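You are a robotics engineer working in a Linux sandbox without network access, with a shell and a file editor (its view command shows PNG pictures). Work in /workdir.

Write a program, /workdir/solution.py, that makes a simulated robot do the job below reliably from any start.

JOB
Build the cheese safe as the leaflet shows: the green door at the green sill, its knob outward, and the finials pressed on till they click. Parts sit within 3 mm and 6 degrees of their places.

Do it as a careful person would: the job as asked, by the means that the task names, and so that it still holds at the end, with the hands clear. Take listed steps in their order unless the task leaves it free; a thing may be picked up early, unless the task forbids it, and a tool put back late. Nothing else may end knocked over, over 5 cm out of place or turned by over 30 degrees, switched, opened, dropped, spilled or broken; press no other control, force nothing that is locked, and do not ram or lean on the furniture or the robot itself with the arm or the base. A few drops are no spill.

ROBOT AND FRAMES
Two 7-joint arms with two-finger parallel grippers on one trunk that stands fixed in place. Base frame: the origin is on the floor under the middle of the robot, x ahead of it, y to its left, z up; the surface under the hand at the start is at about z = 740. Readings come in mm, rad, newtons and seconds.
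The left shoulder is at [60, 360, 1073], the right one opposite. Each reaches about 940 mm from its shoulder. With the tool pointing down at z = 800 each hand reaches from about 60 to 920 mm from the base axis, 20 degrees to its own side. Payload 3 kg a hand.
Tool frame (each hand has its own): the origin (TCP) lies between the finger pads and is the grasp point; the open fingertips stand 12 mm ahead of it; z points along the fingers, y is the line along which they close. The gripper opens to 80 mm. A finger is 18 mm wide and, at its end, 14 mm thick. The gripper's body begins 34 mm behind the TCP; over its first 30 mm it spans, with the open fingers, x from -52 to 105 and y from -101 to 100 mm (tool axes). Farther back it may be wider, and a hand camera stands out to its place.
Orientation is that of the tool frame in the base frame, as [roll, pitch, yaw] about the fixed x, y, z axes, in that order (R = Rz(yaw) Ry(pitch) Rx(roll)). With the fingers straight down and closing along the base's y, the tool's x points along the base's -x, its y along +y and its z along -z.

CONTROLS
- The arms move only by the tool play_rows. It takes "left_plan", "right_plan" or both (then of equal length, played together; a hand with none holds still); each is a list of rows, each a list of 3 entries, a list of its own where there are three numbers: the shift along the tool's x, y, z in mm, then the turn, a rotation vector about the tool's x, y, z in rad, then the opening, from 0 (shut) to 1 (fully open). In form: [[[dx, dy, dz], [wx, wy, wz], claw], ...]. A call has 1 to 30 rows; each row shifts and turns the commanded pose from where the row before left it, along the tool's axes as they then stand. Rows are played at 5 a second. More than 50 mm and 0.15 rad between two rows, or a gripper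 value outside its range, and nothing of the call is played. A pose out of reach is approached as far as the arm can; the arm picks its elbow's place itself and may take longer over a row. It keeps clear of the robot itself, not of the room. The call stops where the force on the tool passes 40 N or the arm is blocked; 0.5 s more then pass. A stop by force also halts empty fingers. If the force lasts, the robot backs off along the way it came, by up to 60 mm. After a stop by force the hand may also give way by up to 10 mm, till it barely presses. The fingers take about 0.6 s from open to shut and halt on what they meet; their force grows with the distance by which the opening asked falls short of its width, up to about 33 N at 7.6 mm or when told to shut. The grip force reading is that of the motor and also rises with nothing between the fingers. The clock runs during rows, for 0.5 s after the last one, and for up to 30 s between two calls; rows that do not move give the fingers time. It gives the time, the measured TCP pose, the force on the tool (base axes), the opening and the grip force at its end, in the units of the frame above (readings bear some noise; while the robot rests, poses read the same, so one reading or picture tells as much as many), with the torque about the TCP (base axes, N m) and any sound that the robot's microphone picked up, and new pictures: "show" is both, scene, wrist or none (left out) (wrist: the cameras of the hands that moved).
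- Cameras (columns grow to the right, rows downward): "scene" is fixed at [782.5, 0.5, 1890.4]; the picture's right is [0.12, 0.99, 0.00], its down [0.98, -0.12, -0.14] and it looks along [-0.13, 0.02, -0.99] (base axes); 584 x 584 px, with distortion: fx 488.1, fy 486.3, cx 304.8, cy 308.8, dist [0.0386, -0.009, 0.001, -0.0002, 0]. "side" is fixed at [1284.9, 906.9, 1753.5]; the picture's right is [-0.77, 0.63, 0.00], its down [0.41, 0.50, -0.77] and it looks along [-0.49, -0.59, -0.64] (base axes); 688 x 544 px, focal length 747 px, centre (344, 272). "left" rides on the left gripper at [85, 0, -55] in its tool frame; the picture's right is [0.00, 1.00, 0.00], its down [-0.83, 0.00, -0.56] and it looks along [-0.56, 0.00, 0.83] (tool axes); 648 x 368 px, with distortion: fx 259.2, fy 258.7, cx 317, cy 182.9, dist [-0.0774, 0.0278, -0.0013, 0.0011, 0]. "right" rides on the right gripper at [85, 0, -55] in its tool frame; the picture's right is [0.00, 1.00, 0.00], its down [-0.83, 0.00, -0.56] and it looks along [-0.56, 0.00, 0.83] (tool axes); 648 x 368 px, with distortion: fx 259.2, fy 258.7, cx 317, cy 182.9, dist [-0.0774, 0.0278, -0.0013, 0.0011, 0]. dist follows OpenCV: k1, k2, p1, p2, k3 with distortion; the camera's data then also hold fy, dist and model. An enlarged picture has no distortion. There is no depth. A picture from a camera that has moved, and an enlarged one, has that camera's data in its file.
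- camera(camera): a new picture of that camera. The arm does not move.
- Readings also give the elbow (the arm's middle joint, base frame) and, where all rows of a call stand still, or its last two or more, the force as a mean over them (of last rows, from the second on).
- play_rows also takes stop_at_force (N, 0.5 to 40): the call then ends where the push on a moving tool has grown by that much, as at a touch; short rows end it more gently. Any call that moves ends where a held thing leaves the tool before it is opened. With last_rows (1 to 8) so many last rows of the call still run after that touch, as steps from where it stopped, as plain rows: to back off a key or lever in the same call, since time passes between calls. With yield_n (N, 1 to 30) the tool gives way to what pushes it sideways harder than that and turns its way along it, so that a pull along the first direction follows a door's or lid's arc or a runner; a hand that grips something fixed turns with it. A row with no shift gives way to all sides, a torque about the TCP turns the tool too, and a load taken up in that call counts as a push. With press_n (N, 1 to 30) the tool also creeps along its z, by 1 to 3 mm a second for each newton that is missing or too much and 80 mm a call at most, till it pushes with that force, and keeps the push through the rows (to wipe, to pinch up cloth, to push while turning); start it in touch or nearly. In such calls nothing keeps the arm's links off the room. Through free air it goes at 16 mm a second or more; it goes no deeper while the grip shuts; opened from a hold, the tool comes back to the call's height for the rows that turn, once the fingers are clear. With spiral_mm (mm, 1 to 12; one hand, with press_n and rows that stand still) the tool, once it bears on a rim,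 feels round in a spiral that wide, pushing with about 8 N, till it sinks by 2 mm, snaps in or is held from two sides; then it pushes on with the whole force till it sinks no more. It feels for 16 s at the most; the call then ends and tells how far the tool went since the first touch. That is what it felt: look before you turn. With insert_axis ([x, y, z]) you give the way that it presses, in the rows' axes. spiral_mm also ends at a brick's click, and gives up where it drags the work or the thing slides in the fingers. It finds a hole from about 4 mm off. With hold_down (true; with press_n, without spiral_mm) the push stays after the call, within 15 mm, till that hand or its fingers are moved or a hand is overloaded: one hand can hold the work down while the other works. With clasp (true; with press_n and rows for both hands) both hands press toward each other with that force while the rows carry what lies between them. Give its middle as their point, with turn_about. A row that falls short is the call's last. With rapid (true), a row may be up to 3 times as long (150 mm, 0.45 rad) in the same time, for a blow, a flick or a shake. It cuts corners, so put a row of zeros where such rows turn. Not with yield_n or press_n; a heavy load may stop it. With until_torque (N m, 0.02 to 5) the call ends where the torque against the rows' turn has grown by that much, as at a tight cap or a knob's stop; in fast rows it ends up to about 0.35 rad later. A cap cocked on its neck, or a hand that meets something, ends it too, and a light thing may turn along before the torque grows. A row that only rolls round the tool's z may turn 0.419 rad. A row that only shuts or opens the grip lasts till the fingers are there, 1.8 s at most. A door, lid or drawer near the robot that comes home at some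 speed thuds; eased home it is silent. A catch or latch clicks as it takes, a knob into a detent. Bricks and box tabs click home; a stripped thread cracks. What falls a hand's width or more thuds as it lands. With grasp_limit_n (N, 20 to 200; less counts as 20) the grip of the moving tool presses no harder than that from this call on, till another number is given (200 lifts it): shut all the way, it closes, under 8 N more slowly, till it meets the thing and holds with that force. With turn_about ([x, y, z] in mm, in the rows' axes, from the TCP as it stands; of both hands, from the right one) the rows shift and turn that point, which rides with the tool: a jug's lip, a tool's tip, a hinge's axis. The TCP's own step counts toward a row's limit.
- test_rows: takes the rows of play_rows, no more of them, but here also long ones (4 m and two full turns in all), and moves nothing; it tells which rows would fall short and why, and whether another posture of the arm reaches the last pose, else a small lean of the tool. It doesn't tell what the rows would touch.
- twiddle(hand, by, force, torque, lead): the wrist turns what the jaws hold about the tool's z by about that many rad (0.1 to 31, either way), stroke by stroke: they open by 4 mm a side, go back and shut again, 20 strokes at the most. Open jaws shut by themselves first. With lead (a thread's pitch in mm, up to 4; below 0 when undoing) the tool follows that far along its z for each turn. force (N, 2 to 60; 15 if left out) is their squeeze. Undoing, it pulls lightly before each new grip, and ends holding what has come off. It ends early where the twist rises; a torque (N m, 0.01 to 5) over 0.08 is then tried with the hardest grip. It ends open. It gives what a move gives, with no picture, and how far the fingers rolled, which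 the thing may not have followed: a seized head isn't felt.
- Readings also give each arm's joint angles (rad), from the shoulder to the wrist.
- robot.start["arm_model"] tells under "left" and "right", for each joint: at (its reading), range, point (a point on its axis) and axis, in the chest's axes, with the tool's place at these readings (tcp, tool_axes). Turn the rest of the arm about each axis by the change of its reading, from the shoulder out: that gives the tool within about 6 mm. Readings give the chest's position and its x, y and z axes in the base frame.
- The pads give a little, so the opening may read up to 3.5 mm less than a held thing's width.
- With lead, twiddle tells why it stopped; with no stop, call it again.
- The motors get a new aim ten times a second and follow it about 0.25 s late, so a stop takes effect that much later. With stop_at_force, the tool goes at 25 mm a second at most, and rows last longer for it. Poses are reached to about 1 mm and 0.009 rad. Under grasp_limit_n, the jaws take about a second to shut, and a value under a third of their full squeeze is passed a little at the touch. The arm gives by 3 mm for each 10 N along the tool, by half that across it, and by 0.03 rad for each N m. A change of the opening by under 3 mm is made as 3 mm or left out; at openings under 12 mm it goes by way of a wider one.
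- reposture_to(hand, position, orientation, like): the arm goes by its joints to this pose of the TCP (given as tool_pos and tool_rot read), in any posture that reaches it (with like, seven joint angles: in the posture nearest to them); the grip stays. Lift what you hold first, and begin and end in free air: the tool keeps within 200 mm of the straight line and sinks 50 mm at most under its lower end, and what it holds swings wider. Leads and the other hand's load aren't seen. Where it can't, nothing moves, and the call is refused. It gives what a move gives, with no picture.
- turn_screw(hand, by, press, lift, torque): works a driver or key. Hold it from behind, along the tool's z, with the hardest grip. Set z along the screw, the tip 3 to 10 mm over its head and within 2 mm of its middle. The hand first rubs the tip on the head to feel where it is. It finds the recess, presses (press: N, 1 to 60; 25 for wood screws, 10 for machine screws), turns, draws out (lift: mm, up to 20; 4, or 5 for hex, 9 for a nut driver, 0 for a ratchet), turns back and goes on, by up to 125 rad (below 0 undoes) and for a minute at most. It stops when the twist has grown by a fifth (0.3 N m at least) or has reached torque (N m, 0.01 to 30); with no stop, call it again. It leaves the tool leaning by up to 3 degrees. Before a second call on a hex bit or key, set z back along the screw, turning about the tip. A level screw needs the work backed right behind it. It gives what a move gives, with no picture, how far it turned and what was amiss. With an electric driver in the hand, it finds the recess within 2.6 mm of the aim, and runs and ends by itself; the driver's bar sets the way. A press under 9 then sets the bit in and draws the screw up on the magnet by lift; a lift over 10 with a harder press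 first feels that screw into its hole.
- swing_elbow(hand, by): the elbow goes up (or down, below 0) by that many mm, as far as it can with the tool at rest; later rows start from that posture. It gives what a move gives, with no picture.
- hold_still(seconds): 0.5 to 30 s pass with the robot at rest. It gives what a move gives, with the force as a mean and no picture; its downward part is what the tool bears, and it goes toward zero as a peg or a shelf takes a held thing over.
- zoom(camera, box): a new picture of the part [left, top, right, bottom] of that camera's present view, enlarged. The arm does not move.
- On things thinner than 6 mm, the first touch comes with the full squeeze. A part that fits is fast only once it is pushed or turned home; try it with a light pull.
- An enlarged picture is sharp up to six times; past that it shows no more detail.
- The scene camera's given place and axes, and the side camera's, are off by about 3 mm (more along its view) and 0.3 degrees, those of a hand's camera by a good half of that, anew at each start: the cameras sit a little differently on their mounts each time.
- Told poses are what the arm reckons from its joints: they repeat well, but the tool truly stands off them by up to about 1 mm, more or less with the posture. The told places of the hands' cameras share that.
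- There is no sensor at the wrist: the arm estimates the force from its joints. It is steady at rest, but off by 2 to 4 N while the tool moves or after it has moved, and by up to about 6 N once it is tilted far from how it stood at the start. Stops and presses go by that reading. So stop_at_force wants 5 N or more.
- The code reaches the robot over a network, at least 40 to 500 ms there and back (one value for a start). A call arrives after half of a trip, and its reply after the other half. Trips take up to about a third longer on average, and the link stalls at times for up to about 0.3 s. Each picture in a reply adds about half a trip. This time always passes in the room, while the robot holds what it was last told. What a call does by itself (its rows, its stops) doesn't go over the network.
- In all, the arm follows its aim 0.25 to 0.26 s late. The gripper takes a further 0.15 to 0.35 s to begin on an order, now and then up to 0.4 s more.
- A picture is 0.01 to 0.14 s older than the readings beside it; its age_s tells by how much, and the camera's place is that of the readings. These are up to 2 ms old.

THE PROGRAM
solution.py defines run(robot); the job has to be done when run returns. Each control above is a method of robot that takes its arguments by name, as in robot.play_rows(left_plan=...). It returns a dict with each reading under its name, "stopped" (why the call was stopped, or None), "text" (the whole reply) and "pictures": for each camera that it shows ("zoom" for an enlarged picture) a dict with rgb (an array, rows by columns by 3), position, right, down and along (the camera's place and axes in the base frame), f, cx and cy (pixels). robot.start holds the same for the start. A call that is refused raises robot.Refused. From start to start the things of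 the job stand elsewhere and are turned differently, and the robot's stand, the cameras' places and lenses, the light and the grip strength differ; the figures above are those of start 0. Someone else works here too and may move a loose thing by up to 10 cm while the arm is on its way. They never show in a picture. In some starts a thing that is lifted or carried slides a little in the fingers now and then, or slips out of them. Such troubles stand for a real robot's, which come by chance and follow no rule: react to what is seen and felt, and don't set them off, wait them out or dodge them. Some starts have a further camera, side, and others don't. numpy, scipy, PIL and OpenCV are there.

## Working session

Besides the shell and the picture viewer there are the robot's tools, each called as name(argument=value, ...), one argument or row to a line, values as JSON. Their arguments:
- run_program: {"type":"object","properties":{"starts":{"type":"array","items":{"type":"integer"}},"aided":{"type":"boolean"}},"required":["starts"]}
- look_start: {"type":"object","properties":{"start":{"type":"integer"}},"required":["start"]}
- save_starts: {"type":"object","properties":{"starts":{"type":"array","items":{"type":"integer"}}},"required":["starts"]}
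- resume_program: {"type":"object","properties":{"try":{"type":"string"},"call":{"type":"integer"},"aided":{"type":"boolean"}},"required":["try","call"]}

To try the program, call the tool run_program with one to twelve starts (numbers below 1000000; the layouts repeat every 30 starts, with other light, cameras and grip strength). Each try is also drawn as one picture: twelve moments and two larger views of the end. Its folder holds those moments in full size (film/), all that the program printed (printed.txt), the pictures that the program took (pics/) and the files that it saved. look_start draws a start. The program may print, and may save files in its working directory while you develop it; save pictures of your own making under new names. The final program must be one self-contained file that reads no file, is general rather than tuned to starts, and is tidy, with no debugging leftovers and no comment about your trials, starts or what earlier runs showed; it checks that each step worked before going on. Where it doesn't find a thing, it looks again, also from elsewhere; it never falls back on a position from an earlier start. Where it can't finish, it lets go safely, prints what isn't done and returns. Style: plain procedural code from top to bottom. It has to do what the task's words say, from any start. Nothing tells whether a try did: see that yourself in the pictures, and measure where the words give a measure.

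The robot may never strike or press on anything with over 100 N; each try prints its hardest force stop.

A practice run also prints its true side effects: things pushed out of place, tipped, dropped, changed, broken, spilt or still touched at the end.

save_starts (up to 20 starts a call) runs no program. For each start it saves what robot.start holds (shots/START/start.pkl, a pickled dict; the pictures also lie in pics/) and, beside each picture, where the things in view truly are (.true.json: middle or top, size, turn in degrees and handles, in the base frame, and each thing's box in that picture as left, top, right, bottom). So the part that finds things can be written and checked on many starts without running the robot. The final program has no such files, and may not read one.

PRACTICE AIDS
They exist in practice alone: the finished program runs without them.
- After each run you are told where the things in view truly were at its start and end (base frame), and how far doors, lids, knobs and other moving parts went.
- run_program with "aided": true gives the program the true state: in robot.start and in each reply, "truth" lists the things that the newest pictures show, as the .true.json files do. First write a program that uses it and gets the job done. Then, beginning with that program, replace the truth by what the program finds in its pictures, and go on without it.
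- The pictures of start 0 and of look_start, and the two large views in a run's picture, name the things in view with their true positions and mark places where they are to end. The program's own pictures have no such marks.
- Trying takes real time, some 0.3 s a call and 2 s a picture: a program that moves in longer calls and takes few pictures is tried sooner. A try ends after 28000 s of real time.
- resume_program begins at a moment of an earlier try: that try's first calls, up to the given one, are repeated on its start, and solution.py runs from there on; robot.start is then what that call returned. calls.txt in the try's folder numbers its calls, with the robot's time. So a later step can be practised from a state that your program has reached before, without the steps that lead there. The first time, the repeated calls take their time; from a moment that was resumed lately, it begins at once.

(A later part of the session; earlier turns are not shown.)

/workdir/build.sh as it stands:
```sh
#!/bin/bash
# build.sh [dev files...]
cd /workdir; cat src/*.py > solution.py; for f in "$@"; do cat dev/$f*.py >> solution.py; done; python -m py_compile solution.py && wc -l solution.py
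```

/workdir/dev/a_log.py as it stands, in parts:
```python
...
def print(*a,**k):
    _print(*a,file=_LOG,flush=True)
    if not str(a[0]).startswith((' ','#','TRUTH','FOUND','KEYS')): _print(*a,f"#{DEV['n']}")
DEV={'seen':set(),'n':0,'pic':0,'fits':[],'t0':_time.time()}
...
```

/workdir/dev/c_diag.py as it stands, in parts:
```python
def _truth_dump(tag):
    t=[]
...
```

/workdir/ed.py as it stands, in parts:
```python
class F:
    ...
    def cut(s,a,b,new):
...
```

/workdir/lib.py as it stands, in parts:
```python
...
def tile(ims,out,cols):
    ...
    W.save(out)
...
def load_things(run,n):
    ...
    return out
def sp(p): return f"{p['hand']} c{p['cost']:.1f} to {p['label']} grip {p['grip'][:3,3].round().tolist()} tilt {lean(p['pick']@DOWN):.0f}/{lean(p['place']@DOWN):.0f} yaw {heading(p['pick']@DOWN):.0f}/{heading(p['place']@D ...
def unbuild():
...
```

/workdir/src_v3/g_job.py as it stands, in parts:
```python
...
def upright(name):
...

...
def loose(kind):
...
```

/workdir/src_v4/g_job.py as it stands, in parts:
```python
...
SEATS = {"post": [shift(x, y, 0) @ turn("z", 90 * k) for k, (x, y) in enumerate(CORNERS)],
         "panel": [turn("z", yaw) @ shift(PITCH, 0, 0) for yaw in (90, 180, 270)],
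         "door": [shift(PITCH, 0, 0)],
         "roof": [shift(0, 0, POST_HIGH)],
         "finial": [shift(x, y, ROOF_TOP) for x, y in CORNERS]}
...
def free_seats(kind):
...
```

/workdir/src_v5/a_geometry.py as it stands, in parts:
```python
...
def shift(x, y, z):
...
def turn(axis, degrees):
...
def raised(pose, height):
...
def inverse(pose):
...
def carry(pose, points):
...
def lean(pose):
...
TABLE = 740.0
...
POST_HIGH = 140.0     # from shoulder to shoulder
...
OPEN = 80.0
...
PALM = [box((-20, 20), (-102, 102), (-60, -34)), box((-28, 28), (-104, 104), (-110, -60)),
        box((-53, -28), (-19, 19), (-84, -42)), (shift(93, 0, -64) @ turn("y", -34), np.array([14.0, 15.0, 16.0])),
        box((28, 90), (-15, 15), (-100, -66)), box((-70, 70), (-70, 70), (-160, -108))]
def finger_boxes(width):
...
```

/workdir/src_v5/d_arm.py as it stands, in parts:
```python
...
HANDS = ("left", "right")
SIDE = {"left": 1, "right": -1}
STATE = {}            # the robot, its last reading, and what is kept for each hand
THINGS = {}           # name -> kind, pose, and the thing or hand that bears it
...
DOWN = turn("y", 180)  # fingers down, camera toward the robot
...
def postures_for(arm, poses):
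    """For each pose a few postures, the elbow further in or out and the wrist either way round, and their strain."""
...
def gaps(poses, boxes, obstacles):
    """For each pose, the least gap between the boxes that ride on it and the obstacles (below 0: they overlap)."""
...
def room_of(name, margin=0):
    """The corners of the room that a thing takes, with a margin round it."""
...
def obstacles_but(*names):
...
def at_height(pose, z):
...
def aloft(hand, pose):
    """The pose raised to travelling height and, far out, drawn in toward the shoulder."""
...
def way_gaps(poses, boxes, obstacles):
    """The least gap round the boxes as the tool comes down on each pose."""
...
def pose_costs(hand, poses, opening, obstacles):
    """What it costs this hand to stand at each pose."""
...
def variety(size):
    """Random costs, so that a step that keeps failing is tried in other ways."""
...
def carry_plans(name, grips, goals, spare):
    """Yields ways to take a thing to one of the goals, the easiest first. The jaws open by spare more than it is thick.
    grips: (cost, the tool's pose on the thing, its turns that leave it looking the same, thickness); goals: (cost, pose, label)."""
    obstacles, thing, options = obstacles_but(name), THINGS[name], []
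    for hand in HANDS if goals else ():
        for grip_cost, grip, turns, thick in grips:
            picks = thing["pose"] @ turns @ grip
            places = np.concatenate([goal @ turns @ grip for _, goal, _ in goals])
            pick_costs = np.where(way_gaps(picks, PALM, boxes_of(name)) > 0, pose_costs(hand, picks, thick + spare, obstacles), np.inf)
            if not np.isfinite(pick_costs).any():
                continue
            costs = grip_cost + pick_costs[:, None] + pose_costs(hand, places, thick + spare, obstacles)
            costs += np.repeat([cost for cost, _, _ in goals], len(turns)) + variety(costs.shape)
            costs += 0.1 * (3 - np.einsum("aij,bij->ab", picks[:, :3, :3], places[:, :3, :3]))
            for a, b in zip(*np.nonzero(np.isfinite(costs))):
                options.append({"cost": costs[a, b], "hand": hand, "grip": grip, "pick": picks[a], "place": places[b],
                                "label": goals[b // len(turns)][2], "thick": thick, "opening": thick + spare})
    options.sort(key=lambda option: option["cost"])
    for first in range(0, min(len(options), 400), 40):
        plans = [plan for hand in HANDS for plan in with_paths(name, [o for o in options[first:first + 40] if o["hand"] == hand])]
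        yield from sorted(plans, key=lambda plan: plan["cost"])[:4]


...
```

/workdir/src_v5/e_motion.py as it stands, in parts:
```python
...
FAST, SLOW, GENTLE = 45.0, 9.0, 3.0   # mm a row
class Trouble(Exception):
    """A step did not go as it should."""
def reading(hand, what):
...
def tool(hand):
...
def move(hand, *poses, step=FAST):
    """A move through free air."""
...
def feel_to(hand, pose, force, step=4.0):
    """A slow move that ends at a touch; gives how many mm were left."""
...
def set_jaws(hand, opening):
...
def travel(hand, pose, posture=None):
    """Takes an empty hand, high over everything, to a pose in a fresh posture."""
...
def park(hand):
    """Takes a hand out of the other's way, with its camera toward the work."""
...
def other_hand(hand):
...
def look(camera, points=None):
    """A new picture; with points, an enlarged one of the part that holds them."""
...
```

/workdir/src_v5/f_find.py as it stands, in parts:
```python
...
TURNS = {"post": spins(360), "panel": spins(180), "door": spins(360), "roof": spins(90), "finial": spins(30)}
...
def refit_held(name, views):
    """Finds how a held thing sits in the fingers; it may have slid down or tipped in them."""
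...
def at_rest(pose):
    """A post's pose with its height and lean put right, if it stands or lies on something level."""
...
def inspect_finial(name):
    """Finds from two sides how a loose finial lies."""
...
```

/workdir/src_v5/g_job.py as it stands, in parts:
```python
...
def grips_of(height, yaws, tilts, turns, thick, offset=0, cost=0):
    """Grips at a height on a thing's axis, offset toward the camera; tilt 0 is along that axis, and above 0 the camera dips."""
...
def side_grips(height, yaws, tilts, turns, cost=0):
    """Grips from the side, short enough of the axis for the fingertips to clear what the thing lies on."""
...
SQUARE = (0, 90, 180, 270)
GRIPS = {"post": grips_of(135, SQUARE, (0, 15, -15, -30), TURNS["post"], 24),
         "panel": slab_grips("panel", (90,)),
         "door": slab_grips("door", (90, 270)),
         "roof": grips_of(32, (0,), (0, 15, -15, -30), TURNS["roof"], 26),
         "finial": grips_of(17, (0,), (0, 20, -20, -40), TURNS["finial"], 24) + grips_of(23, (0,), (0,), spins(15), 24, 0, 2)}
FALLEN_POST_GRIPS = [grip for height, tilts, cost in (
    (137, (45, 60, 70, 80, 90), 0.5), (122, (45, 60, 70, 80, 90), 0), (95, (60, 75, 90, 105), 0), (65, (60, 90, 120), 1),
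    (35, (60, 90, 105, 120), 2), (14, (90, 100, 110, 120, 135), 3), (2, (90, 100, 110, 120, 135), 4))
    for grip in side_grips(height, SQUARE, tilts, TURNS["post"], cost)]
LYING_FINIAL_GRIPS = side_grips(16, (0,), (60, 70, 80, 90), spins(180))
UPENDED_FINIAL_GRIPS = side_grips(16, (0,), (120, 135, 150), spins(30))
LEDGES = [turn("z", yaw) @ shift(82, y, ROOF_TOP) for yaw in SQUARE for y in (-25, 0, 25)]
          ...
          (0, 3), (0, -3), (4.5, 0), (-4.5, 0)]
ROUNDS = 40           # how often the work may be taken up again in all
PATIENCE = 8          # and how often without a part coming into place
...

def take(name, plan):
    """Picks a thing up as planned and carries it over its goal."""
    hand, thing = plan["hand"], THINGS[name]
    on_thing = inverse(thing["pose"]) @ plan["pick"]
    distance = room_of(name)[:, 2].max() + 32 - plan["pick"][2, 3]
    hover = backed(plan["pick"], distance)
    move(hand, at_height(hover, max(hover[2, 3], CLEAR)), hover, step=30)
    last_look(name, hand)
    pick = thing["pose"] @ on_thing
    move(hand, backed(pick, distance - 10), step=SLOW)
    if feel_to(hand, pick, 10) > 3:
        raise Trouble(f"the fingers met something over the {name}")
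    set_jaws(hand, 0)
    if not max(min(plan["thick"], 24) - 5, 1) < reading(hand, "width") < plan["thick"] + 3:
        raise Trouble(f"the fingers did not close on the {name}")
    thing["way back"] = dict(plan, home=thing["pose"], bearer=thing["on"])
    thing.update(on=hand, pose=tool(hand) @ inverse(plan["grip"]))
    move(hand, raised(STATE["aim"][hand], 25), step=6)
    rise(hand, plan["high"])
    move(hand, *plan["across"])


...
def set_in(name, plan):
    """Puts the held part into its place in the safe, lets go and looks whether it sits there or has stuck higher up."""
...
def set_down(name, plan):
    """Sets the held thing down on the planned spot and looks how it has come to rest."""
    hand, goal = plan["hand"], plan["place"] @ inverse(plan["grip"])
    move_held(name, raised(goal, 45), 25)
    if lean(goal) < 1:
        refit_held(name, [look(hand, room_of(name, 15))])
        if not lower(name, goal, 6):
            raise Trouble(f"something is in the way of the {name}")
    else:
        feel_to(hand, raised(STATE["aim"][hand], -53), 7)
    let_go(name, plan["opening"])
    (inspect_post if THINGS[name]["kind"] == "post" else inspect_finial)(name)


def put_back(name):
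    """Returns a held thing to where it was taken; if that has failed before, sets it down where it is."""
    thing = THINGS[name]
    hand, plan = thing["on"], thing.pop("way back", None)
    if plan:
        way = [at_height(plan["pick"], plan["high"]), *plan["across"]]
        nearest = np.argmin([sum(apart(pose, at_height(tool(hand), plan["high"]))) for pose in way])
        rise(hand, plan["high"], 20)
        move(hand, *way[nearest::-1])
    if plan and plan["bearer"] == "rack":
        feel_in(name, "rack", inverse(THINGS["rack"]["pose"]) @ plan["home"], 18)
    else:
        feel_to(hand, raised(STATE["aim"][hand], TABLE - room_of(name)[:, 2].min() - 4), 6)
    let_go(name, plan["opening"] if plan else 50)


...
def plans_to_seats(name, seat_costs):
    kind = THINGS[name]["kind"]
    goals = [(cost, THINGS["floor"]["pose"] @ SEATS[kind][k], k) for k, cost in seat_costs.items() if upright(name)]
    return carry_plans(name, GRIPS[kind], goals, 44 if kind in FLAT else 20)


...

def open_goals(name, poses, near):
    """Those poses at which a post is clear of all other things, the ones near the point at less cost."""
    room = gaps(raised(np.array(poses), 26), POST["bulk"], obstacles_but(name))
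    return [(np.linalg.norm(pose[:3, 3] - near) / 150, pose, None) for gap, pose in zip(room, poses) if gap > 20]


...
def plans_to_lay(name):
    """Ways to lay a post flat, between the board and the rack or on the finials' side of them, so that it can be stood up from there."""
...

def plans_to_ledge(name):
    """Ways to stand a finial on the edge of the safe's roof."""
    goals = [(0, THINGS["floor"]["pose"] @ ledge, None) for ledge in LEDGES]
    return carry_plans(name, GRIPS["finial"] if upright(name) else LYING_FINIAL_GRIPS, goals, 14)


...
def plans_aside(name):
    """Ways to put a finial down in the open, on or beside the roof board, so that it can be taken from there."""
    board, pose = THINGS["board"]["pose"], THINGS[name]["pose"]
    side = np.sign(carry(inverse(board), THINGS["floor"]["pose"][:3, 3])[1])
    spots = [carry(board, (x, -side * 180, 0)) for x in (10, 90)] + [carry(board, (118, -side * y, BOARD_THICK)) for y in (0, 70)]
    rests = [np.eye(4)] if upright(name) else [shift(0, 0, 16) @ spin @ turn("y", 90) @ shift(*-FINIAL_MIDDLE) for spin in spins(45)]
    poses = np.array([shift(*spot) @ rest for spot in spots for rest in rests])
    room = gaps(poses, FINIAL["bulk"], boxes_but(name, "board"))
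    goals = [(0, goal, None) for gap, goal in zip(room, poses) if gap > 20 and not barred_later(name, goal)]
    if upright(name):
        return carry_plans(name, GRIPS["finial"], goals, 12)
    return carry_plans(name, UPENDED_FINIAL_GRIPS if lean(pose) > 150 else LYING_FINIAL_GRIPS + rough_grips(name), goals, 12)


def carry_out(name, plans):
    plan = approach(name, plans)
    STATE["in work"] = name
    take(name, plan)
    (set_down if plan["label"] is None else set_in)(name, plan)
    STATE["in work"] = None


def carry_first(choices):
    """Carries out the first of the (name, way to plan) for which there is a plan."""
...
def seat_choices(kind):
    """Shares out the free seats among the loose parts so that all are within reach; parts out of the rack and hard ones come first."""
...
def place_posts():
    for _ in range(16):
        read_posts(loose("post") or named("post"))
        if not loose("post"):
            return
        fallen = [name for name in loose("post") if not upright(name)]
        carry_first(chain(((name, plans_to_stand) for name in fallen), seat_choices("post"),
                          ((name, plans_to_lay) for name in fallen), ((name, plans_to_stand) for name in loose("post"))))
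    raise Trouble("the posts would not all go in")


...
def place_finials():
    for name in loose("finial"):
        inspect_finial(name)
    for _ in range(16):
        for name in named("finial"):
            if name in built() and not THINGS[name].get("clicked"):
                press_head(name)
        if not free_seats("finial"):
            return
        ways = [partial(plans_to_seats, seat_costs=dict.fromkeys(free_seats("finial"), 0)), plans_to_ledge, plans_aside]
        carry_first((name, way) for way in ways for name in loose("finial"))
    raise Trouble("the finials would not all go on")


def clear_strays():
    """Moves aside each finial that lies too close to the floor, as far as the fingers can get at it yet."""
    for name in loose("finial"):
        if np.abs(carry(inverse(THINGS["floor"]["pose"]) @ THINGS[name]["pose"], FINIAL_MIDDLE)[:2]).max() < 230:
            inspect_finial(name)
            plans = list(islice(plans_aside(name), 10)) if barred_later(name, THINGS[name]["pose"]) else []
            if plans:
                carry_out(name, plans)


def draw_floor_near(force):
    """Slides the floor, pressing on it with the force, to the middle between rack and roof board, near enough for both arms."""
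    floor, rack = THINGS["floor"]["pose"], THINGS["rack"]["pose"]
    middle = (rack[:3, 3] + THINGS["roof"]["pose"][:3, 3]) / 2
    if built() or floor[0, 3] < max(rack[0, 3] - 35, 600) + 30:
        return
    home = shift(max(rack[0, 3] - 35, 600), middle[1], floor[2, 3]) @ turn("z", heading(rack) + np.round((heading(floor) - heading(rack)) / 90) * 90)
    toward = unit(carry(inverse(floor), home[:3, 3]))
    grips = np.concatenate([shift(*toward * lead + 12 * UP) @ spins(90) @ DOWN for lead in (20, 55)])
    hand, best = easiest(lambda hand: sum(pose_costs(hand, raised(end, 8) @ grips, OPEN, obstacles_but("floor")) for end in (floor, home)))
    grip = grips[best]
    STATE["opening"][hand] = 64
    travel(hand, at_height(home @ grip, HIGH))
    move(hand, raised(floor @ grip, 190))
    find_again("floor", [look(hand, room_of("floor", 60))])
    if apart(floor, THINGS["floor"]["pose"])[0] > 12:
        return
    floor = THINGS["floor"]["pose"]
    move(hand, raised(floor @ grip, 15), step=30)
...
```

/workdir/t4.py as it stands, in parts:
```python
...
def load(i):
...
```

```bash
cd /workdir && for s in 1 2 4 7; do cat runs/024_start$s/printed.txt | grep -E "^drop|^T " | cut -c1-250; echo; done; for s in 0 3 6 18; do echo == $s; cat runs/025_start$s/printed.txt | cut -c1-200; done
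```

```text
drop post 1 [ 567. -282.  976.]  #93
drop post 5 [ 760. -251.  975.] [751, -147, 776] t90 #128
drop panel 6 [ 638. -283.  961.] [751, -147, 776] t90; [648, -88, 780] t102 #163

drop post 11 [685. -73. 976.]  #97
drop post 11 [674. -73. 976.] [792, -71, 776] t90; [599, -12, 765] t101 #132
drop post 13 [669. -61. 973.] [792, -71, 776] t90; [599, -12, 765] t101 #167
drop panel 7 [ 704. -152.  961.] [792, -71, 776] t90; [599, -12, 765] t101; [712, -286, 821] t7; [720, -175, 827] t29 #202

drop post 9 [624. -52. 976.]  #74
drop post 2 [ 604. -187.  976.]  #109
drop post 7 [ 458. -189.  975.]  #145
drop panel 8 [ 505. -179.  964.] [514, -4, 837] t90 #181

drop post 11 [ 500. -196.  976.] [499, -289, 778] t88 #52
drop post 3 [ 669. -264.  976.] [647, -132, 776] t90; [499, -289, 778] t88 #88
drop post 3 [ 473. -263.  976.] [647, -132, 776] t90; [499, -289, 778] t88; [414, -144, 752] t90 #124
drop post 11 [ 511. -195.  931.] [647, -132, 776] t90; [499, -289, 778] t88; [414, -144, 752] t90 #161
drop panel 7 [ 575. -247.  920.] [647, -132, 776] t90; [499, -289, 778] t88; [414, -144, 752] t90; [499, -92, 767] t90 #197

== 0
Taking stock again: the post 3 slipped out of the fingers #61
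SLID post #125 s0.53 d[0.3, 1.9, 26.0] r[-0.0, 0.4, 0.3] #125
Taking stock again: there is no way to take the next part #158
Taking stock again: there is no way to take the next part #185
Taking stock again: there is no way to take the next part #207
Taking stock again: there is no way to take the next part #229
Taking stock again: there is no way to take the next part #251
Not in place: post 3, panel 1, panel 2, panel 3, door, roof, finial 1, finial 2, finial 3, finial 4 #252
calls 252 sim 559.6 real 550 #252
== 3
Taking stock again: the left hand did not get where it should: it fell short #31
Taking stock again: the left hand did not get where it should: it fell short #49
Taking stock again: the left hand did not get where it should: it fell short #67
Taking stock again: the left hand did not get where it should: it fell short #85
Taking stock again: the left hand did not get where it should: it fell short #103
Not in place: post 1, post 2, post 3, post 4, panel 1, panel 2, panel 3, door, roof, finial 1, finial 2, finial 3, finial 4 #105
calls 105 sim 252.1 real 234 #105
== 6
Taking stock again: the post 3 slipped out of the fingers #95
SLID panel #286 s0.53 d[-0.9, 0.3, -0.6] r[0.0, -11.8, -0.1] #286
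Taking stock again: there is no way to take the next part #450
Taking stock again: there is no way to take the next part #472
Taking stock again: there is no way to take the next part #490
Taking stock again: there is no way to take the next part #508
Taking stock again: there is no way to take the next part #526
Not in place: finial 2, finial 4 #527
calls 527 sim 1114.4 real 1221 #527
== 18
Taking stock again: the panel 3 does not sit in its place #192
Taking stock again: the fingers did not close on the finial 4 #355
The cheese safe is built. #548
calls 548 sim 1225.3 real 1255 #548
```

```bash
cd /workdir && cat > t35.py <<'EOF'
from lib import *
import sys,lib
load_things('025_start0',3)
n='post 3'; THINGS[n]['pose']=at_rest(THINGS[n]['pose'])
ob=obstacles_but(n)
def carry_plans(name,grips,goals,spare):
    print('goals',len(goals))
    G=np.array([g for _,g,_ in goals])
    print(sorted({tuple(carry(g,[0,0,70]).round().astype(int).tolist()) for g in G}))
    for hand in HANDS:
        for c,grip,turns,thick in grips:
            picks=THINGS[n]['pose']@turns@grip
            pc=pose_costs(hand,picks,thick+spare,ob)
            if np.isfinite(pc).any():
                P=G@grip; up=P[:,2,2]<-.5
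                print(hand,grip[:3,3].round(),pc,'up',up.sum(),'palm',(way_gaps(P[up],PALM,ob)>4).sum(),'fing',(way_gaps(P[up],finger_boxes(thick+spare),ob)>1).sum(),'all',np.isfinite(pose_costs(hand,P,thick+spare,ob)).sum())
    return iter(())
lib.carry_plans=carry_plans
print([sp(p) for p in islice(plans_to_lay(n),1)])
EOF
python t35.py | head -60
```

```text
goals 500
[(523, 83, 780), (531, 267, 790), (533, 314, 790), (559, -150, 782), (567, 34, 780), (569, 81, 780), (611, -14, 780), (613, 32, 780), (615, 79, 780), (659, 30, 780), (661, 77, 780), (669, 261, 790), (671, 307, 790), (791, -114, 756), (793, -68, 756), (795, -22, 756), (797, 24, 756), (799, 71, 756), (801, 117, 756), (803, 163, 756), (805, 209, 756), (807, 255, 756), (809, 301, 756), (831, -255, 756), (833, -209, 756), (835, -162, 756), (837, -116, 756), (839, -70, 756), (841, -24, 756), (843, 22, 756), (845, 69, 756), (847, 115, 756), (849, 161, 756), (851, 207, 756), (853, 253, 756), (855, 299, 756)]
right [-6.  0. 14.] [0.92194397] up 125 palm 69 fing 119 all 2
right [-6.  0. 14.] [0.48313087] up 125 palm 53 fing 119 all 0
right [-6.  0.  2.] [0.49748842] up 125 palm 64 fing 113 all 1
right [-6.  0.  2.] [0.50581999] up 125 palm 54 fing 112 all 3
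[]
```

```bash
cd /workdir && python - <<'EOF'
from lib import *
ims=[np.array(Image.open(glob.glob(f'shots/{s}/pics/*scene.png')[0]).convert('RGB'))[60:420,60:560] for s in (0,5,11,29)]
tile(ims,'pics/a.png',2)
EOF
python - <<'EOF'
import json,glob
t=json.load(open(glob.glob('/workdir/shots/0/pics/*scene.true.json')[0]))
for x in (t if isinstance(t,list) else t['things']): 
    if x['name'].split()[-1] not in('post','panel','finial'): print({k:v for k,v in x.items() if k!='box'})
EOF
```

```text
{'name': 'cheese safe floor', 'centre': [612.0, 49.0, 752.0], 'size': [210.0, 210.0, 24.0], 'yaw': 96.0, 'tilt': 0, 'foot_top_z': [740.0, 764.0]}
{'name': 'gauze door', 'centre': [731.0, -285.0, 821.0], 'size': [146.0, 17.0, 138.0], 'yaw': 90.0, 'tilt': 0, 'foot_top_z': [752.0, 890.0]}
{'name': 'cheese safe roof', 'centre': [593.0, 314.0, 789.0], 'size': [210.0, 210.0, 55.0], 'yaw': 87.0, 'tilt': 0, 'foot_top_z': [762.0, 817.0]}
{'name': 'panel board', 'centre': [620.0, -245.0, 754.0], 'size': [270.0, 280.0, 28.0], 'yaw': 90.0, 'tilt': 0, 'foot_top_z': [740.0, 768.0]}
{'name': 'leaflet', 'centre': [350.0, 365.0, 873.0], 'size': [420.0, 193.0, 265.0], 'yaw': 90.0, 'tilt': 0, 'foot_top_z': [740.0, 1005.0]}
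```

View /workdir/pics/a.png

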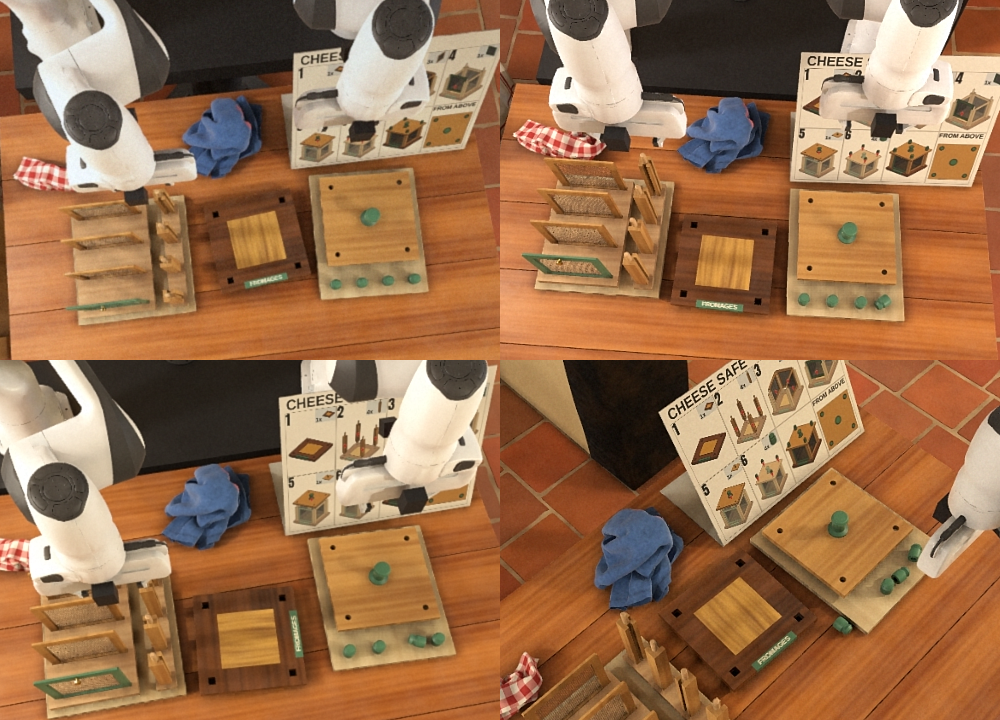

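```bash
cd /workdir && cat ed.py && cat > e1.py <<'EOF'
from ed import F
g=F('src/g_job.py')
g('''FALLEN_POST_GRIPS = [grip for height, tilts, cost in (
    (137, (45, 60, 70, 80, 90), 0.5), (122, (45, 60, 70, 80, 90), 0), (95, (60, 75, 90, 105), 0), (65, (60, 90, 120), 1),
    (35, (60, 90, 105, 120), 2), (14, (90, 100, 110, 120, 135), 3), (2, (90, 100, 110, 120, 135), 4))
    for grip in side_grips(height, SQUARE, tilts, TURNS["post"], cost)]
''','''FALLEN_POST_GRIPS = [grip for height, tilts, cost in (
    (138, (20, 45, 60, 70, 80, 90), 5), (124, (45, 60, 75, 90), 4), (100, (60, 75, 90, 105), 4), (60, (75, 90, 105, 120), 1),
    (35, (60, 75, 90, 105, 120), 0), (14, (75, 90, 100, 110, 120, 135), 1), (2, (90, 100, 110, 120, 135), 2))
    for grip in side_grips(height, SQUARE, tilts, TURNS["post"], cost)]
LOW_POST_GRIPS = grips_of(25, SQUARE, (90, -90, 120, -120), TURNS["post"], 24)
''')
g('''ROUNDS = 40 ''','''MEETING = shift(560, 0, TABLE + 420)   # where the hands pass a post
ROUNDS = 40 ''')
g('''    (inspect_post if THINGS[name]["kind"] == "post" else inspect_finial)(name)

''','''    inspect_finial(name)


def meeting_costs(hand, poses):
    """What it costs this hand to come to each pose, along its fingers and from its own side."""
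    costs = sum(pose_costs(hand, poses @ shift(0, 0, -back), OPEN, obstacles_but()) for back in (0, 190))
    return np.where(poses[:, 1, 2] * SIDE[hand] < 0.1, costs + 2 * poses[:, 2, 2] ** 2, np.inf)


def hand_over(name, grips):
    """Passes a held post to the other hand, which takes it by the easiest of the grips; gives that grip."""
    thing, hand = THINGS[name], PALM + finger_boxes(50)
    giver, taker = thing["on"], other_hand(thing["on"])
    offers = np.array([MEETING @ turn("z", yaw) @ turn("x", tip) @ turn("z", side) @ DOWN
                       for yaw in (0, -30, 30) for tip in range(-90, 91, 15) for side in (-90, 90)])
    takes = inverse(tool(giver)) @ thing["pose"] @ np.array([grip[1] for grip in grips])
    costs = np.array([grip[0] + 3 * take[2, 2] + 60 / gap + meeting_costs(taker, offers @ take) if gap > 15 else np.full(len(offers), np.inf)
                      for grip, take, gap in zip(grips, takes, gaps(takes, hand, hand))]) + meeting_costs(giver, offers)
    if not np.isfinite(costs).any():
        raise Trouble(f"the hands cannot pass the {name}")
    which, offer = np.unravel_index((costs + variety(costs.shape)).argmin(), costs.shape)
    grip = grips[which][1]
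    move(giver, at_height(aloft(giver, STATE["aim"][giver]), MEETING[2, 3]))
    travel(giver, offers[offer])
    STATE["opening"][taker] = 50
    travel(taker, thing["pose"] @ grip @ shift(0, 0, -190))
    try:
        move(taker, thing["pose"] @ grip @ shift(0, 0, -80), step=25)
        refit_held(name, [look(camera, room_of(name, 15)) for camera in HANDS])
        move(taker, thing["pose"] @ grip @ shift(0, 0, -55), step=SLOW)
        close_on(name, taker, thing["pose"] @ grip, 24)
        thing.update(on=taker, pose=tool(taker) @ inverse(grip), way_back=None)
    finally:
        empty = taker if thing["on"] == giver else giver
        set_jaws(empty, 50)
        move(empty, STATE["aim"][empty] @ shift(0, 0, -190), step=20)
        park(empty)
    return grip


def pass_and_set_in(name, plan):
    """Passes a held post from hand to hand till one has it by its top, and puts it into a free seat."""
    if plan["grip"][2, 3] > POST_HIGH / 2:
        hand_over(name, LOW_POST_GRIPS)
    hand, seats = other_hand(THINGS[name]["on"]), THINGS["floor"]["pose"] @ np.array(SEATS["post"])[free_seats("post")]
    grip = hand_over(name, [(cost + pose_costs(hand, seats @ grip, 44, obstacles_but()).min(), grip) for cost, grip, _, _ in GRIPS["post"]])
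    place = seats[pose_costs(hand, seats @ grip, 44, obstacles_but()).argmin()] @ grip
    postures, costs = postures_for(STATE["arm"][hand], place[None])
    travel(hand, at_height(aloft(hand, place), MEETING[2, 3]), postures[0, costs.argmin()])
    move(hand, raised(place, 190))
    set_in(name, {"hand": hand, "place": place, "grip": grip, "opening": 44})

''')
g('''    if feel_to(hand, pick, 10) > 3:
        raise Trouble(f"the fingers met something over the {name}")
    set_jaws(hand, 0)
    if not max(min(plan["thick"], 24) - 5, 1) < reading(hand, "width") < plan["thick"] + 3:
        raise Trouble(f"the fingers did not close on the {name}")
    thing["way back"] = dict(plan, home=thing["pose"], bearer=thing["on"])
    thing.update(on=hand, pose=tool(hand) @ inverse(plan["grip"]))
''','''    close_on(name, hand, pick, plan["thick"])
    thing.update(way_back=dict(plan, home=thing["pose"], bearer=thing["on"]), on=hand, pose=tool(hand) @ inverse(plan["grip"]))
''')
g('''def take(name, plan):''','''def close_on(name, hand, pose, thick):
    if feel_to(hand, pose, 10) > 3:
        raise Trouble(f"the fingers met something near the {name}")
    set_jaws(hand, 0)
    if not max(min(thick, 24) - 5, 1) < reading(hand, "width") < thick + 3:
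        raise Trouble(f"the fingers did not close on the {name}")


def take(name, plan):''')
g('thing.pop("way back", None)','thing.pop("way_back", None)')
g('''    goals = [(cost, THINGS["floor"]["pose"] @ SEATS[kind][k], k) for''','''    goals = [(cost, THINGS["floor"]["pose"] @ SEATS[kind][k], set_in) for''')
g.cut('def open_goals(','def plans_to_ledge(','''def plans_to_pass(name):
    """Ways to lift a post, however it lies, for the other hand to take."""
    return carry_plans(name, FALLEN_POST_GRIPS + GRIPS["post"], [(0, THINGS[name]["pose"], pass_and_set_in)], 14)


''')
g('''@ ledge, None) for ledge''','''@ ledge, set_down) for ledge''')
g('''goals = [(0, goal, None) for gap''','''goals = [(0, goal, set_down) for gap''')
g('''    (set_down if plan["label"] is None else set_in)(name, plan)''','''    plan["finish"](name, plan)''')
g('''        fallen = [name for name in loose("post") if not upright(name)]
        carry_first(chain(((name, plans_to_stand) for name in fallen), seat_choices("post"),
                          ((name, plans_to_lay) for name in fallen), ((name, plans_to_stand) for name in loose("post"))))
''','''        passes = [(name, plans_to_pass) for name in loose("post")]
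        carry_first(chain((choice for choice in passes if not upright(choice[0])), seat_choices("post"), passes))
''')
g('''"""Sets the held thing down on''','''"""Sets a held finial down on''')
g=F('src/d_arm.py')
g('"label": goals','"finish": goals')
g('goals: (cost, pose, label).','goals: (cost, pose, the step that ends the move).')
g=F('lib.py'); g("{p['label']}","{p['finish'].__name__}")
g=F('dev/a_log.py'); g("{p['label']}","{p['finish'].__name__} {p['place'][:2,3].round().tolist()} h{p['grip'][2,3]:.0f}")
EOF
python e1.py && cat > t37.py <<'EOF'
from lib import *
import lib,sys
load_things('025_start0',3); n='post 3'; THINGS[n]['pose']=at_rest(THINGS[n]['pose'])
t=time.time(); P=list(islice(plans_to_pass(n),3)); print([sp(p) for p in P],time.time()-t)
def meet(giver,own,grips):
    taker=other_hand(giver); hand=PALM+finger_boxes(50)
    offers = np.array([MEETING @ turn("z", yaw) @ turn("x", tip) @ turn("z", side) @ DOWN for yaw in (0, -30, 30) for tip in range(-90, 91, 15) for side in (-90, 90)])
    takes=inverse(own)@np.array([g[1] for g in grips]); G=gaps(takes,hand,hand)
    costs = np.array([grip[0] + 3 * take[2, 2] + 60 / gap + meeting_costs(taker, offers @ take) if gap > 15 else np.full(len(offers), np.inf) for grip, take, gap in zip(grips, takes, G)]) + meeting_costs(giver, offers)
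    w,o=np.unravel_index(costs.argmin(),costs.shape)
    return f"n{np.isfinite(costs).any(1).sum()} c{costs.min():.1f} gap{G[w]:.0f} giver z{offers[o][:3,2].round(1)} x{offers[o][:3,0].round(1)} taker z{(offers[o]@takes[w])[:3,2].round(1)} x{(offers[o]@takes[w])[:3,0].round(1)}"
THINGS[n]['on']='right'
for c,g,_,_ in (FALLEN_POST_GRIPS+LOW_POST_GRIPS+GRIPS['post'][:4]):
    if abs(g[1,1])<.9 or g[1,1]<0: continue
    t=time.time(); print(g[2,3].round(),round(lean(g@DOWN)),'camup' if g[2,0]>0 else 'camdn',meet('right',g,GRIPS['post'] if g[2,3]<70 else LOW_POST_GRIPS),round(time.time()-t,1))
EOF
python t37.py
```

```text
class F:
    def __init__(s,p): s.p='/workdir/'+p; s.s=open(s.p).read()
    def __call__(s,a,b):
        assert s.s.count(a)==1,(s.s.count(a),a)
        s.s=s.s.replace(a,b); open(s.p,'w').write(s.s); return s
    def cut(s,a,b,new):
        i=s.s.index(a); j=s.s.index(b,i+1) if b else len(s.s); s.s=s.s[:i]+new+s.s[j:]; open(s.p,'w').write(s.s); return s
['right c6.0 to pass_and_set_in grip [-6.0, 0.0, 14.0] tilt 20/20 yaw 85/85 at [685.0, -187.0, 785.0]', 'right c6.8 to pass_and_set_in grip [-6.0, 0.0, 14.0] tilt 10/10 yaw 85/85 at [685.0, -187.0, 785.0]', 'right c7.0 to pass_and_set_in grip [-6.0, 0.0, 2.0] tilt 10/10 yaw 85/85 at [686.0, -175.0, 785.0]'] 1.0069844722747803
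138.0 20 camup n10 c5.5 gap30 giver z[ 0.   1.  -0.3] x[-0.   0.3  1. ] taker z[ 0.  -0.9 -0.4] x[ 0.   0.4 -0.9] 1.5
138.0 45 camup n12 c4.7 gap30 giver z[ 0.   1.  -0.3] x[-0.   0.3  1. ] taker z[ 0. -1. -0.] x[ 0.  0. -1.] 1.4
138.0 60 camup n12 c4.6 gap30 giver z[ 0.  1. -0.] x[-0. -0. -1.] taker z[ 0. -1.  0.] x[-0. -0. -1.] 1.4
138.0 70 camup n9 c4.6 gap30 giver z[ 0.  1. -0.] x[-0. -0. -1.] taker z[ 0.  -1.  -0.2] x[-0.   0.2 -1. ] 1.3
138.0 80 camup n10 c4.7 gap30 giver z[ 0.  1. -0.] x[-0.  0.  1.] taker z[ 0.  -1.  -0.2] x[ 0.   0.2 -1. ] 1.2
138.0 90 camup n9 c4.6 gap30 giver z[ 0.  1. -0.] x[-0. -0. -1.] taker z[ 0. -1.  0.] x[-0. -0. -1.] 1.1
138.0 20 camdn n10 c5.4 gap30 giver z[ 0.   1.  -0.3] x[-0.  -0.3 -1. ] taker z[-0.  -0.9 -0.4] x[-0.   0.4 -0.9] 1.8
138.0 45 camdn n10 c4.7 gap30 giver z[ 0.   1.  -0.3] x[-0.  -0.3 -1. ] taker z[-0. -1. -0.] x[-0. -0. -1.] 1.2
138.0 60 camdn n11 c4.6 gap30 giver z[ 0.  1. -0.] x[-0. -0. -1.] taker z[-0. -1. -0.] x[-0.  0. -1.] 1.8
138.0 70 camdn n8 c4.6 gap30 giver z[ 0.  1. -0.] x[-0.  0.  1.] taker z[ 0.  -1.  -0.2] x[ 0.   0.2 -1. ] 1.2
138.0 80 camdn n9 c4.7 gap30 giver z[ 0.  1. -0.] x[-0. -0. -1.] taker z[-0.  -1.  -0.2] x[-0.   0.2 -1. ] 1.2
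138.0 90 camdn n4 c4.6 gap30 giver z[ 0.  1. -0.] x[-0.  0.  1.] taker z[-0. -1.  0.] x[ 0. -0. -1.] 0.7
124.0 45 camup n12 c4.7 gap30 giver z[ 0.   1.  -0.3] x[-0.   0.3  1. ] taker z[ 0. -1. -0.] x[ 0.  0. -1.] 2.4
124.0 60 camup n12 c4.6 gap30 giver z[ 0.  1. -0.] x[-0. -0. -1.] taker z[ 0. -1.  0.] x[-0. -0. -1.] 1.7
124.0 75 camup n10 c4.7 gap30 giver z[ 0.   1.  -0.3] x[-0.  -0.3 -1. ] taker z[ 0. -1.  0.] x[-0. -0. -1.] 1.5
124.0 90 camup n9 c4.6 gap30 giver z[ 0.  1. -0.] x[-0. -0. -1.] taker z[ 0. -1.  0.] x[-0. -0. -1.] 1.1
124.0 45 camdn n10 c4.7 gap30 giver z[ 0.   1.  -0.3] x[-0.  -0.3 -1. ] taker z[-0. -1. -0.] x[-0. -0. -1.] 1.2
124.0 60 camdn n11 c4.6 gap30 giver z[ 0.  1. -0.] x[-0. -0. -1.] taker z[-0. -1. -0.] x[-0.  0. -1.] 1.4
124.0 75 camdn n10 c4.7 gap30 giver z[ 0.   1.  -0.3] x[-0.   0.3  1. ] taker z[ 0. -1.  0.] x[ 0. -0. -1.] 1.4
124.0 90 camdn n4 c4.6 gap30 giver z[ 0.  1. -0.] x[-0.  0.  1.] taker z[-0. -1.  0.] x[ 0. -0. -1.] 0.6
100.0 60 camup n9 c4.6 gap30 giver z[ 0.  1. -0.] x[-0. -0. -1.] taker z[ 0. -1.  0.] x[-0. -0. -1.] 1.1
100.0 75 camup n8 c4.7 gap30 giver z[ 0.   1.  -0.3] x[-0.  -0.3 -1. ] taker z[ 0. -1.  0.] x[-0. -0. -1.] 1.0
100.0 90 camup n4 c4.6 gap30 giver z[ 0.  1. -0.] x[-0. -0. -1.] taker z[ 0. -1.  0.] x[-0. -0. -1.] 0.6
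100.0 105 camup n4 c5.7 gap20 giver z[ 0.  1. -0.] x[-0. -0. -1.] taker z[ 0.  -1.  -0.3] x[-0.   0.3 -1. ] 0.6
100.0 60 camdn n8 c4.6 gap30 giver z[ 0.  1. -0.] x[-0.  0.  1.] taker z[-0. -1.  0.] x[ 0. -0. -1.] 0.9
100.0 75 camdn n4 c4.7 gap30 giver z[ 0.   1.  -0.3] x[-0.   0.3  1. ] taker z[ 0. -1.  0.] x[ 0. -0. -1.] 0.6
100.0 90 camdn n4 c4.6 gap30 giver z[ 0.  1. -0.] x[-0.  0.  1.] taker z[-0. -1.  0.] x[ 0. -0. -1.] 0.6
100.0 105 camdn n4 c5.5 gap21 giver z[ 0.  1. -0.] x[-0.  0.  1.] taker z[ 0.  -1.  -0.3] x[ 0.   0.3 -1. ] 0.6
60.0 75 camup n2 c7.0 gap22 giver z[ 0.   0.7 -0.7] x[-0.   0.7  0.7] taker z[ 0.  -0.9 -0.5] x[-0.  -0.5  0.9] 0.4
60.0 90 camup n5 c3.9 gap30 giver z[-0.4  0.8 -0.5] x[-0.3  0.4  0.9] taker z[ 0.4 -0.6 -0.7] x[-0.4  0.6 -0.7] 0.8
60.0 105 camup n8 c2.9 gap30 giver z[-0.4  0.8 -0.5] x[-0.3  0.4  0.9] taker z[ 0.4 -0.8 -0.5] x[-0.2  0.4 -0.9] 0.9
60.0 120 camup n16 c2.0 gap30 giver z[-0.5  0.8 -0.3] x[-0.1  0.2  1. ] taker z[ 0.4 -0.7 -0.5] x[-0.2  0.4 -0.9] 2.3
60.0 75 camdn n6 c6.3 gap19 giver z[-0.4  0.8 -0.5] x[ 0.2 -0.4 -0.9] taker z[ 0.2 -0.4 -0.9] x[-0.4  0.8 -0.5] 0.9
60.0 90 camdn n8 c3.9 gap30 giver z[-0.4  0.8 -0.5] x[ 0.2 -0.4 -0.9] taker z[ 0.4 -0.6 -0.7] x[-0.4  0.6 -0.7] 1.1
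60.0 105 camdn n16 c2.9 gap30 giver z[-0.4  0.8 -0.5] x[ 0.2 -0.4 -0.9] taker z[ 0.4 -0.8 -0.5] x[-0.2  0.4 -0.9] 1.7
60.0 120 camdn n16 c2.0 gap30 giver z[-0.5  0.8 -0.3] x[ 0.1 -0.2 -1. ] taker z[ 0.4 -0.8 -0.5] x[-0.3  0.4 -0.9] 1.6
35.0 60 camup n0 cinf gap1 giver z[ 0. -1. -0.] x[-0.  0. -1.] taker z[ 0.  -0.5  0.9] x[-0.  -0.9 -0.5] 0.1
35.0 75 camup n0 cinf gap13 giver z[ 0. -1. -0.] x[-0.  0. -1.] taker z[ 0.  -0.3  1. ] x[-0.  -1.  -0.3] 0.1
35.0 90 camup n7 c3.9 gap30 giver z[-0.4  0.8 -0.5] x[-0.3  0.4  0.9] taker z[ 0.4 -0.6 -0.7] x[-0.4  0.6 -0.7] 0.9
35.0 105 camup n16 c2.8 gap30 giver z[-0.4  0.8 -0.5] x[-0.3  0.4  0.9] taker z[ 0.4 -0.8 -0.5] x[-0.2  0.4 -0.9] 1.6
35.0 120 camup n16 c1.9 gap30 giver z[-0.5  0.8 -0.3] x[-0.1  0.2  1. ] taker z[ 0.4 -0.7 -0.5] x[-0.2  0.4 -0.9] 1.6
35.0 60 camdn n4 c6.9 gap24 giver z[ 0.   0.3 -1. ] x[-0.  -1.  -0.3] taker z[-0.  -1.  -0.3] x[-0.  -0.3  1. ] 0.6
35.0 75 camdn n16 c5.1 gap30 giver z[-0.4  0.8 -0.5] x[ 0.2 -0.4 -0.9] taker z[ 0.2 -0.4 -0.9] x[-0.4  0.8 -0.5] 1.8
35.0 90 camdn n16 c3.9 gap30 giver z[-0.4  0.8 -0.5] x[ 0.2 -0.4 -0.9] taker z[ 0.4 -0.6 -0.7] x[-0.4  0.6 -0.7] 1.7
35.0 105 camdn n16 c2.8 gap30 giver z[-0.4  0.8 -0.5] x[ 0.2 -0.4 -0.9] taker z[ 0.4 -0.8 -0.5] x[-0.2  0.4 -0.9] 1.8
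35.0 120 camdn n16 c1.9 gap30 giver z[-0.5  0.8 -0.3] x[ 0.1 -0.2 -1. ] taker z[ 0.4 -0.8 -0.5] x[-0.3  0.4 -0.9] 1.6
14.0 75 camup n1 c9.1 gap17 giver z[-0.4  0.6 -0.7] x[-0.4  0.6  0.7] taker z[ 0.1 -0.2 -1. ] x[-0.5  0.8 -0.3] 0.4
14.0 90 camup n10 c3.9 gap30 giver z[-0.4  0.8 -0.5] x[-0.3  0.4  0.9] taker z[ 0.4 -0.6 -0.7] x[-0.4  0.6 -0.7] 1.2
14.0 100 camup n16 c3.1 gap30 giver z[-0.4  0.8 -0.5] x[-0.3  0.4  0.9] taker z[ 0.4 -0.7 -0.6] x[-0.3  0.5 -0.8] 1.7
14.0 110 camup n16 c2.5 gap30 giver z[-0.5  0.8 -0.3] x[-0.1  0.2  1. ] taker z[ 0.4 -0.7 -0.6] x[-0.3  0.6 -0.8] 1.6
14.0 120 camup n16 c1.9 gap30 giver z[-0.5  0.8 -0.3] x[-0.1  0.2  1. ] taker z[ 0.4 -0.7 -0.5] x[-0.2  0.4 -0.9] 1.6
14.0 135 camup n16 c1.3 gap30 giver z[ 0.   1.  -0.3] x[-0.   0.3  1. ] taker z[ 0.  -1.  -0.3] x[ 0.   0.3 -1. ] 1.8
14.0 75 camdn n16 c5.1 gap30 giver z[-0.4  0.8 -0.5] x[ 0.2 -0.4 -0.9] taker z[ 0.2 -0.4 -0.9] x[-0.4  0.8 -0.5] 2.2
14.0 90 camdn n16 c3.9 gap30 giver z[-0.4  0.8 -0.5] x[ 0.2 -0.4 -0.9] taker z[ 0.4 -0.6 -0.7] x[-0.4  0.6 -0.7] 2.1
14.0 100 camdn n16 c3.1 gap30 giver z[-0.4  0.8 -0.5] x[ 0.2 -0.4 -0.9] taker z[ 0.4 -0.7 -0.6] x[-0.3  0.5 -0.8] 1.9
14.0 110 camdn n16 c2.5 gap30 giver z[-0.5  0.8 -0.3] x[ 0.1 -0.2 -1. ] taker z[ 0.4 -0.7 -0.6] x[-0.3  0.6 -0.8] 1.9
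14.0 120 camdn n16 c1.9 gap30 giver z[-0.5  0.8 -0.3] x[ 0.1 -0.2 -1. ] taker z[ 0.4 -0.8 -0.5] x[-0.3  0.4 -0.9] 1.8
14.0 135 camdn n16 c1.3 gap30 giver z[ 0.   1.  -0.3] x[-0.  -0.3 -1. ] taker z[-0.  -1.  -0.3] x[-0.   0.3 -1. ] 1.8
2.0 90 camup n16 c3.9 gap30 giver z[-0.4  0.8 -0.5] x[-0.3  0.4  0.9] taker z[ 0.4 -0.6 -0.7] x[-0.4  0.6 -0.7] 2.7
2.0 100 camup n16 c3.1 gap30 giver z[-0.4  0.8 -0.5] x[-0.3  0.4  0.9] taker z[ 0.4 -0.7 -0.6] x[-0.3  0.5 -0.8] 2.1
2.0 110 camup n16 c2.5 gap30 giver z[-0.5  0.8 -0.3] x[-0.1  0.2  1. ] taker z[ 0.4 -0.7 -0.6] x[-0.3  0.6 -0.8] 1.6
2.0 120 camup n16 c1.9 gap30 giver z[-0.5  0.8 -0.3] x[-0.1  0.2  1. ] taker z[ 0.4 -0.7 -0.5] x[-0.2  0.4 -0.9] 1.7
2.0 135 camup n16 c1.3 gap30 giver z[ 0.   1.  -0.3] x[-0.   0.3  1. ] taker z[ 0.  -1.  -0.3] x[ 0.   0.3 -1. ] 1.6
2.0 90 camdn n16 c3.9 gap30 giver z[-0.4  0.8 -0.5] x[ 0.2 -0.4 -0.9] taker z[ 0.4 -0.6 -0.7] x[-0.4  0.6 -0.7] 1.8
2.0 100 camdn n16 c3.1 gap30 giver z[-0.4  0.8 -0.5] x[ 0.2 -0.4 -0.9] taker z[ 0.4 -0.7 -0.6] x[-0.3  0.5 -0.8] 1.7
2.0 110 camdn n16 c2.5 gap30 giver z[-0.5  0.8 -0.3] x[ 0.1 -0.2 -1. ] taker z[ 0.4 -0.7 -0.6] x[-0.3  0.6 -0.8] 1.7
2.0 120 camdn n16 c1.9 gap30 giver z[-0.5  0.8 -0.3] x[ 0.1 -0.2 -1. ] taker z[ 0.4 -0.8 -0.5] x[-0.3  0.4 -0.9] 1.7
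2.0 135 camdn n16 c1.3 gap30 giver z[ 0.   1.  -0.3] x[-0.  -0.3 -1. ] taker z[-0.  -1.  -0.3] x[-0.   0.3 -1. ] 1.8
25.0 90 camdn n16 c3.9 gap30 giver z[-0.4  0.8 -0.5] x[ 0.2 -0.4 -0.9] taker z[ 0.4 -0.6 -0.7] x[-0.4  0.6 -0.7] 1.8
25.0 90 camup n7 c3.9 gap30 giver z[-0.4  0.8 -0.5] x[-0.3  0.4  0.9] taker z[ 0.4 -0.6 -0.7] x[-0.4  0.6 -0.7] 0.9
25.0 120 camdn n16 c1.9 gap30 giver z[-0.5  0.8 -0.3] x[ 0.1 -0.2 -1. ] taker z[ 0.4 -0.8 -0.5] x[-0.3  0.4 -0.9] 1.8
25.0 120 camup n16 c1.9 gap30 giver z[-0.5  0.8 -0.3] x[-0.1  0.2  1. ] taker z[ 0.4 -0.7 -0.5] x[-0.2  0.4 -0.9] 1.9
135.0 0 camdn n12 c6.6 gap30 giver z[ 0.4  0.6 -0.7] x[-0.4 -0.6 -0.7] taker z[-0.5 -0.8 -0.3] x[ 0.1  0.2 -1. ] 1.6
135.0 15 camdn n12 c5.7 gap30 giver z[ 0.4  0.8 -0.5] x[-0.3 -0.4 -0.9] taker z[-0.5 -0.8 -0.3] x[ 0.1  0.2 -1. ] 2.4
135.0 15 camup n12 c5.7 gap30 giver z[ 0.   0.9 -0.5] x[-0.   0.5  0.9] taker z[ 0.  -1.  -0.3] x[ 0.   0.3 -1. ] 1.6
135.0 30 camup n11 c5.0 gap30 giver z[ 0.   1.  -0.3] x[-0.   0.3  1. ] taker z[ 0.  -1.  -0.3] x[ 0.   0.3 -1. ] 1.6
```

```bash
cd /workdir && cat > e1.py <<'EOF'
from ed import F
g=F('src/g_job.py')
g('''(100, (60, 75, 90, 105), 4), (60, (75, 90, 105, 120), 1),
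    (35, (60, 75, 90, 105, 120), 0), (14, (75, 90, 100, 110, 120, 135), 1), (2,''','''(100, (60, 75, 90), 4), (60, (90, 105, 120), 1),
    (35, (90, 105, 120), 0), (14, (90, 100, 110, 120, 135), 1), (2,''')
EOF
python e1.py
cat > dev/x_slip.py <<'EOF'
_take=take
def take(name,plan):
    if name.startswith('post') and name not in DEV.setdefault('dropped',set()):
        DEV['dropped'].add(name)
        rng=np.random.default_rng(int(abs(STATE['robot'].start['left_tool_pos'][0])*10)+len(DEV['dropped'])+SEED)
        k=rng.integers(-2,14); plan=dict(plan,across=plan['across'][:k+1] if k>=0 else [at_height(plan['pick'],plan['high']+1)])
        _take(name,plan); print('DROP',name,k,tool(plan['hand'])[:3,3].round())
        set_jaws(plan['hand'],30); set_jaws(plan['hand'],0)
    _take(name,plan)
SEED=0
def build():
    for force in (15, 15, 18, 12):
        draw_floor_near(force)
    place_posts()
    park('left');park('right');_truth_dump('end')
EOF
./build.sh a c x
```

```text
2050 solution.py
```

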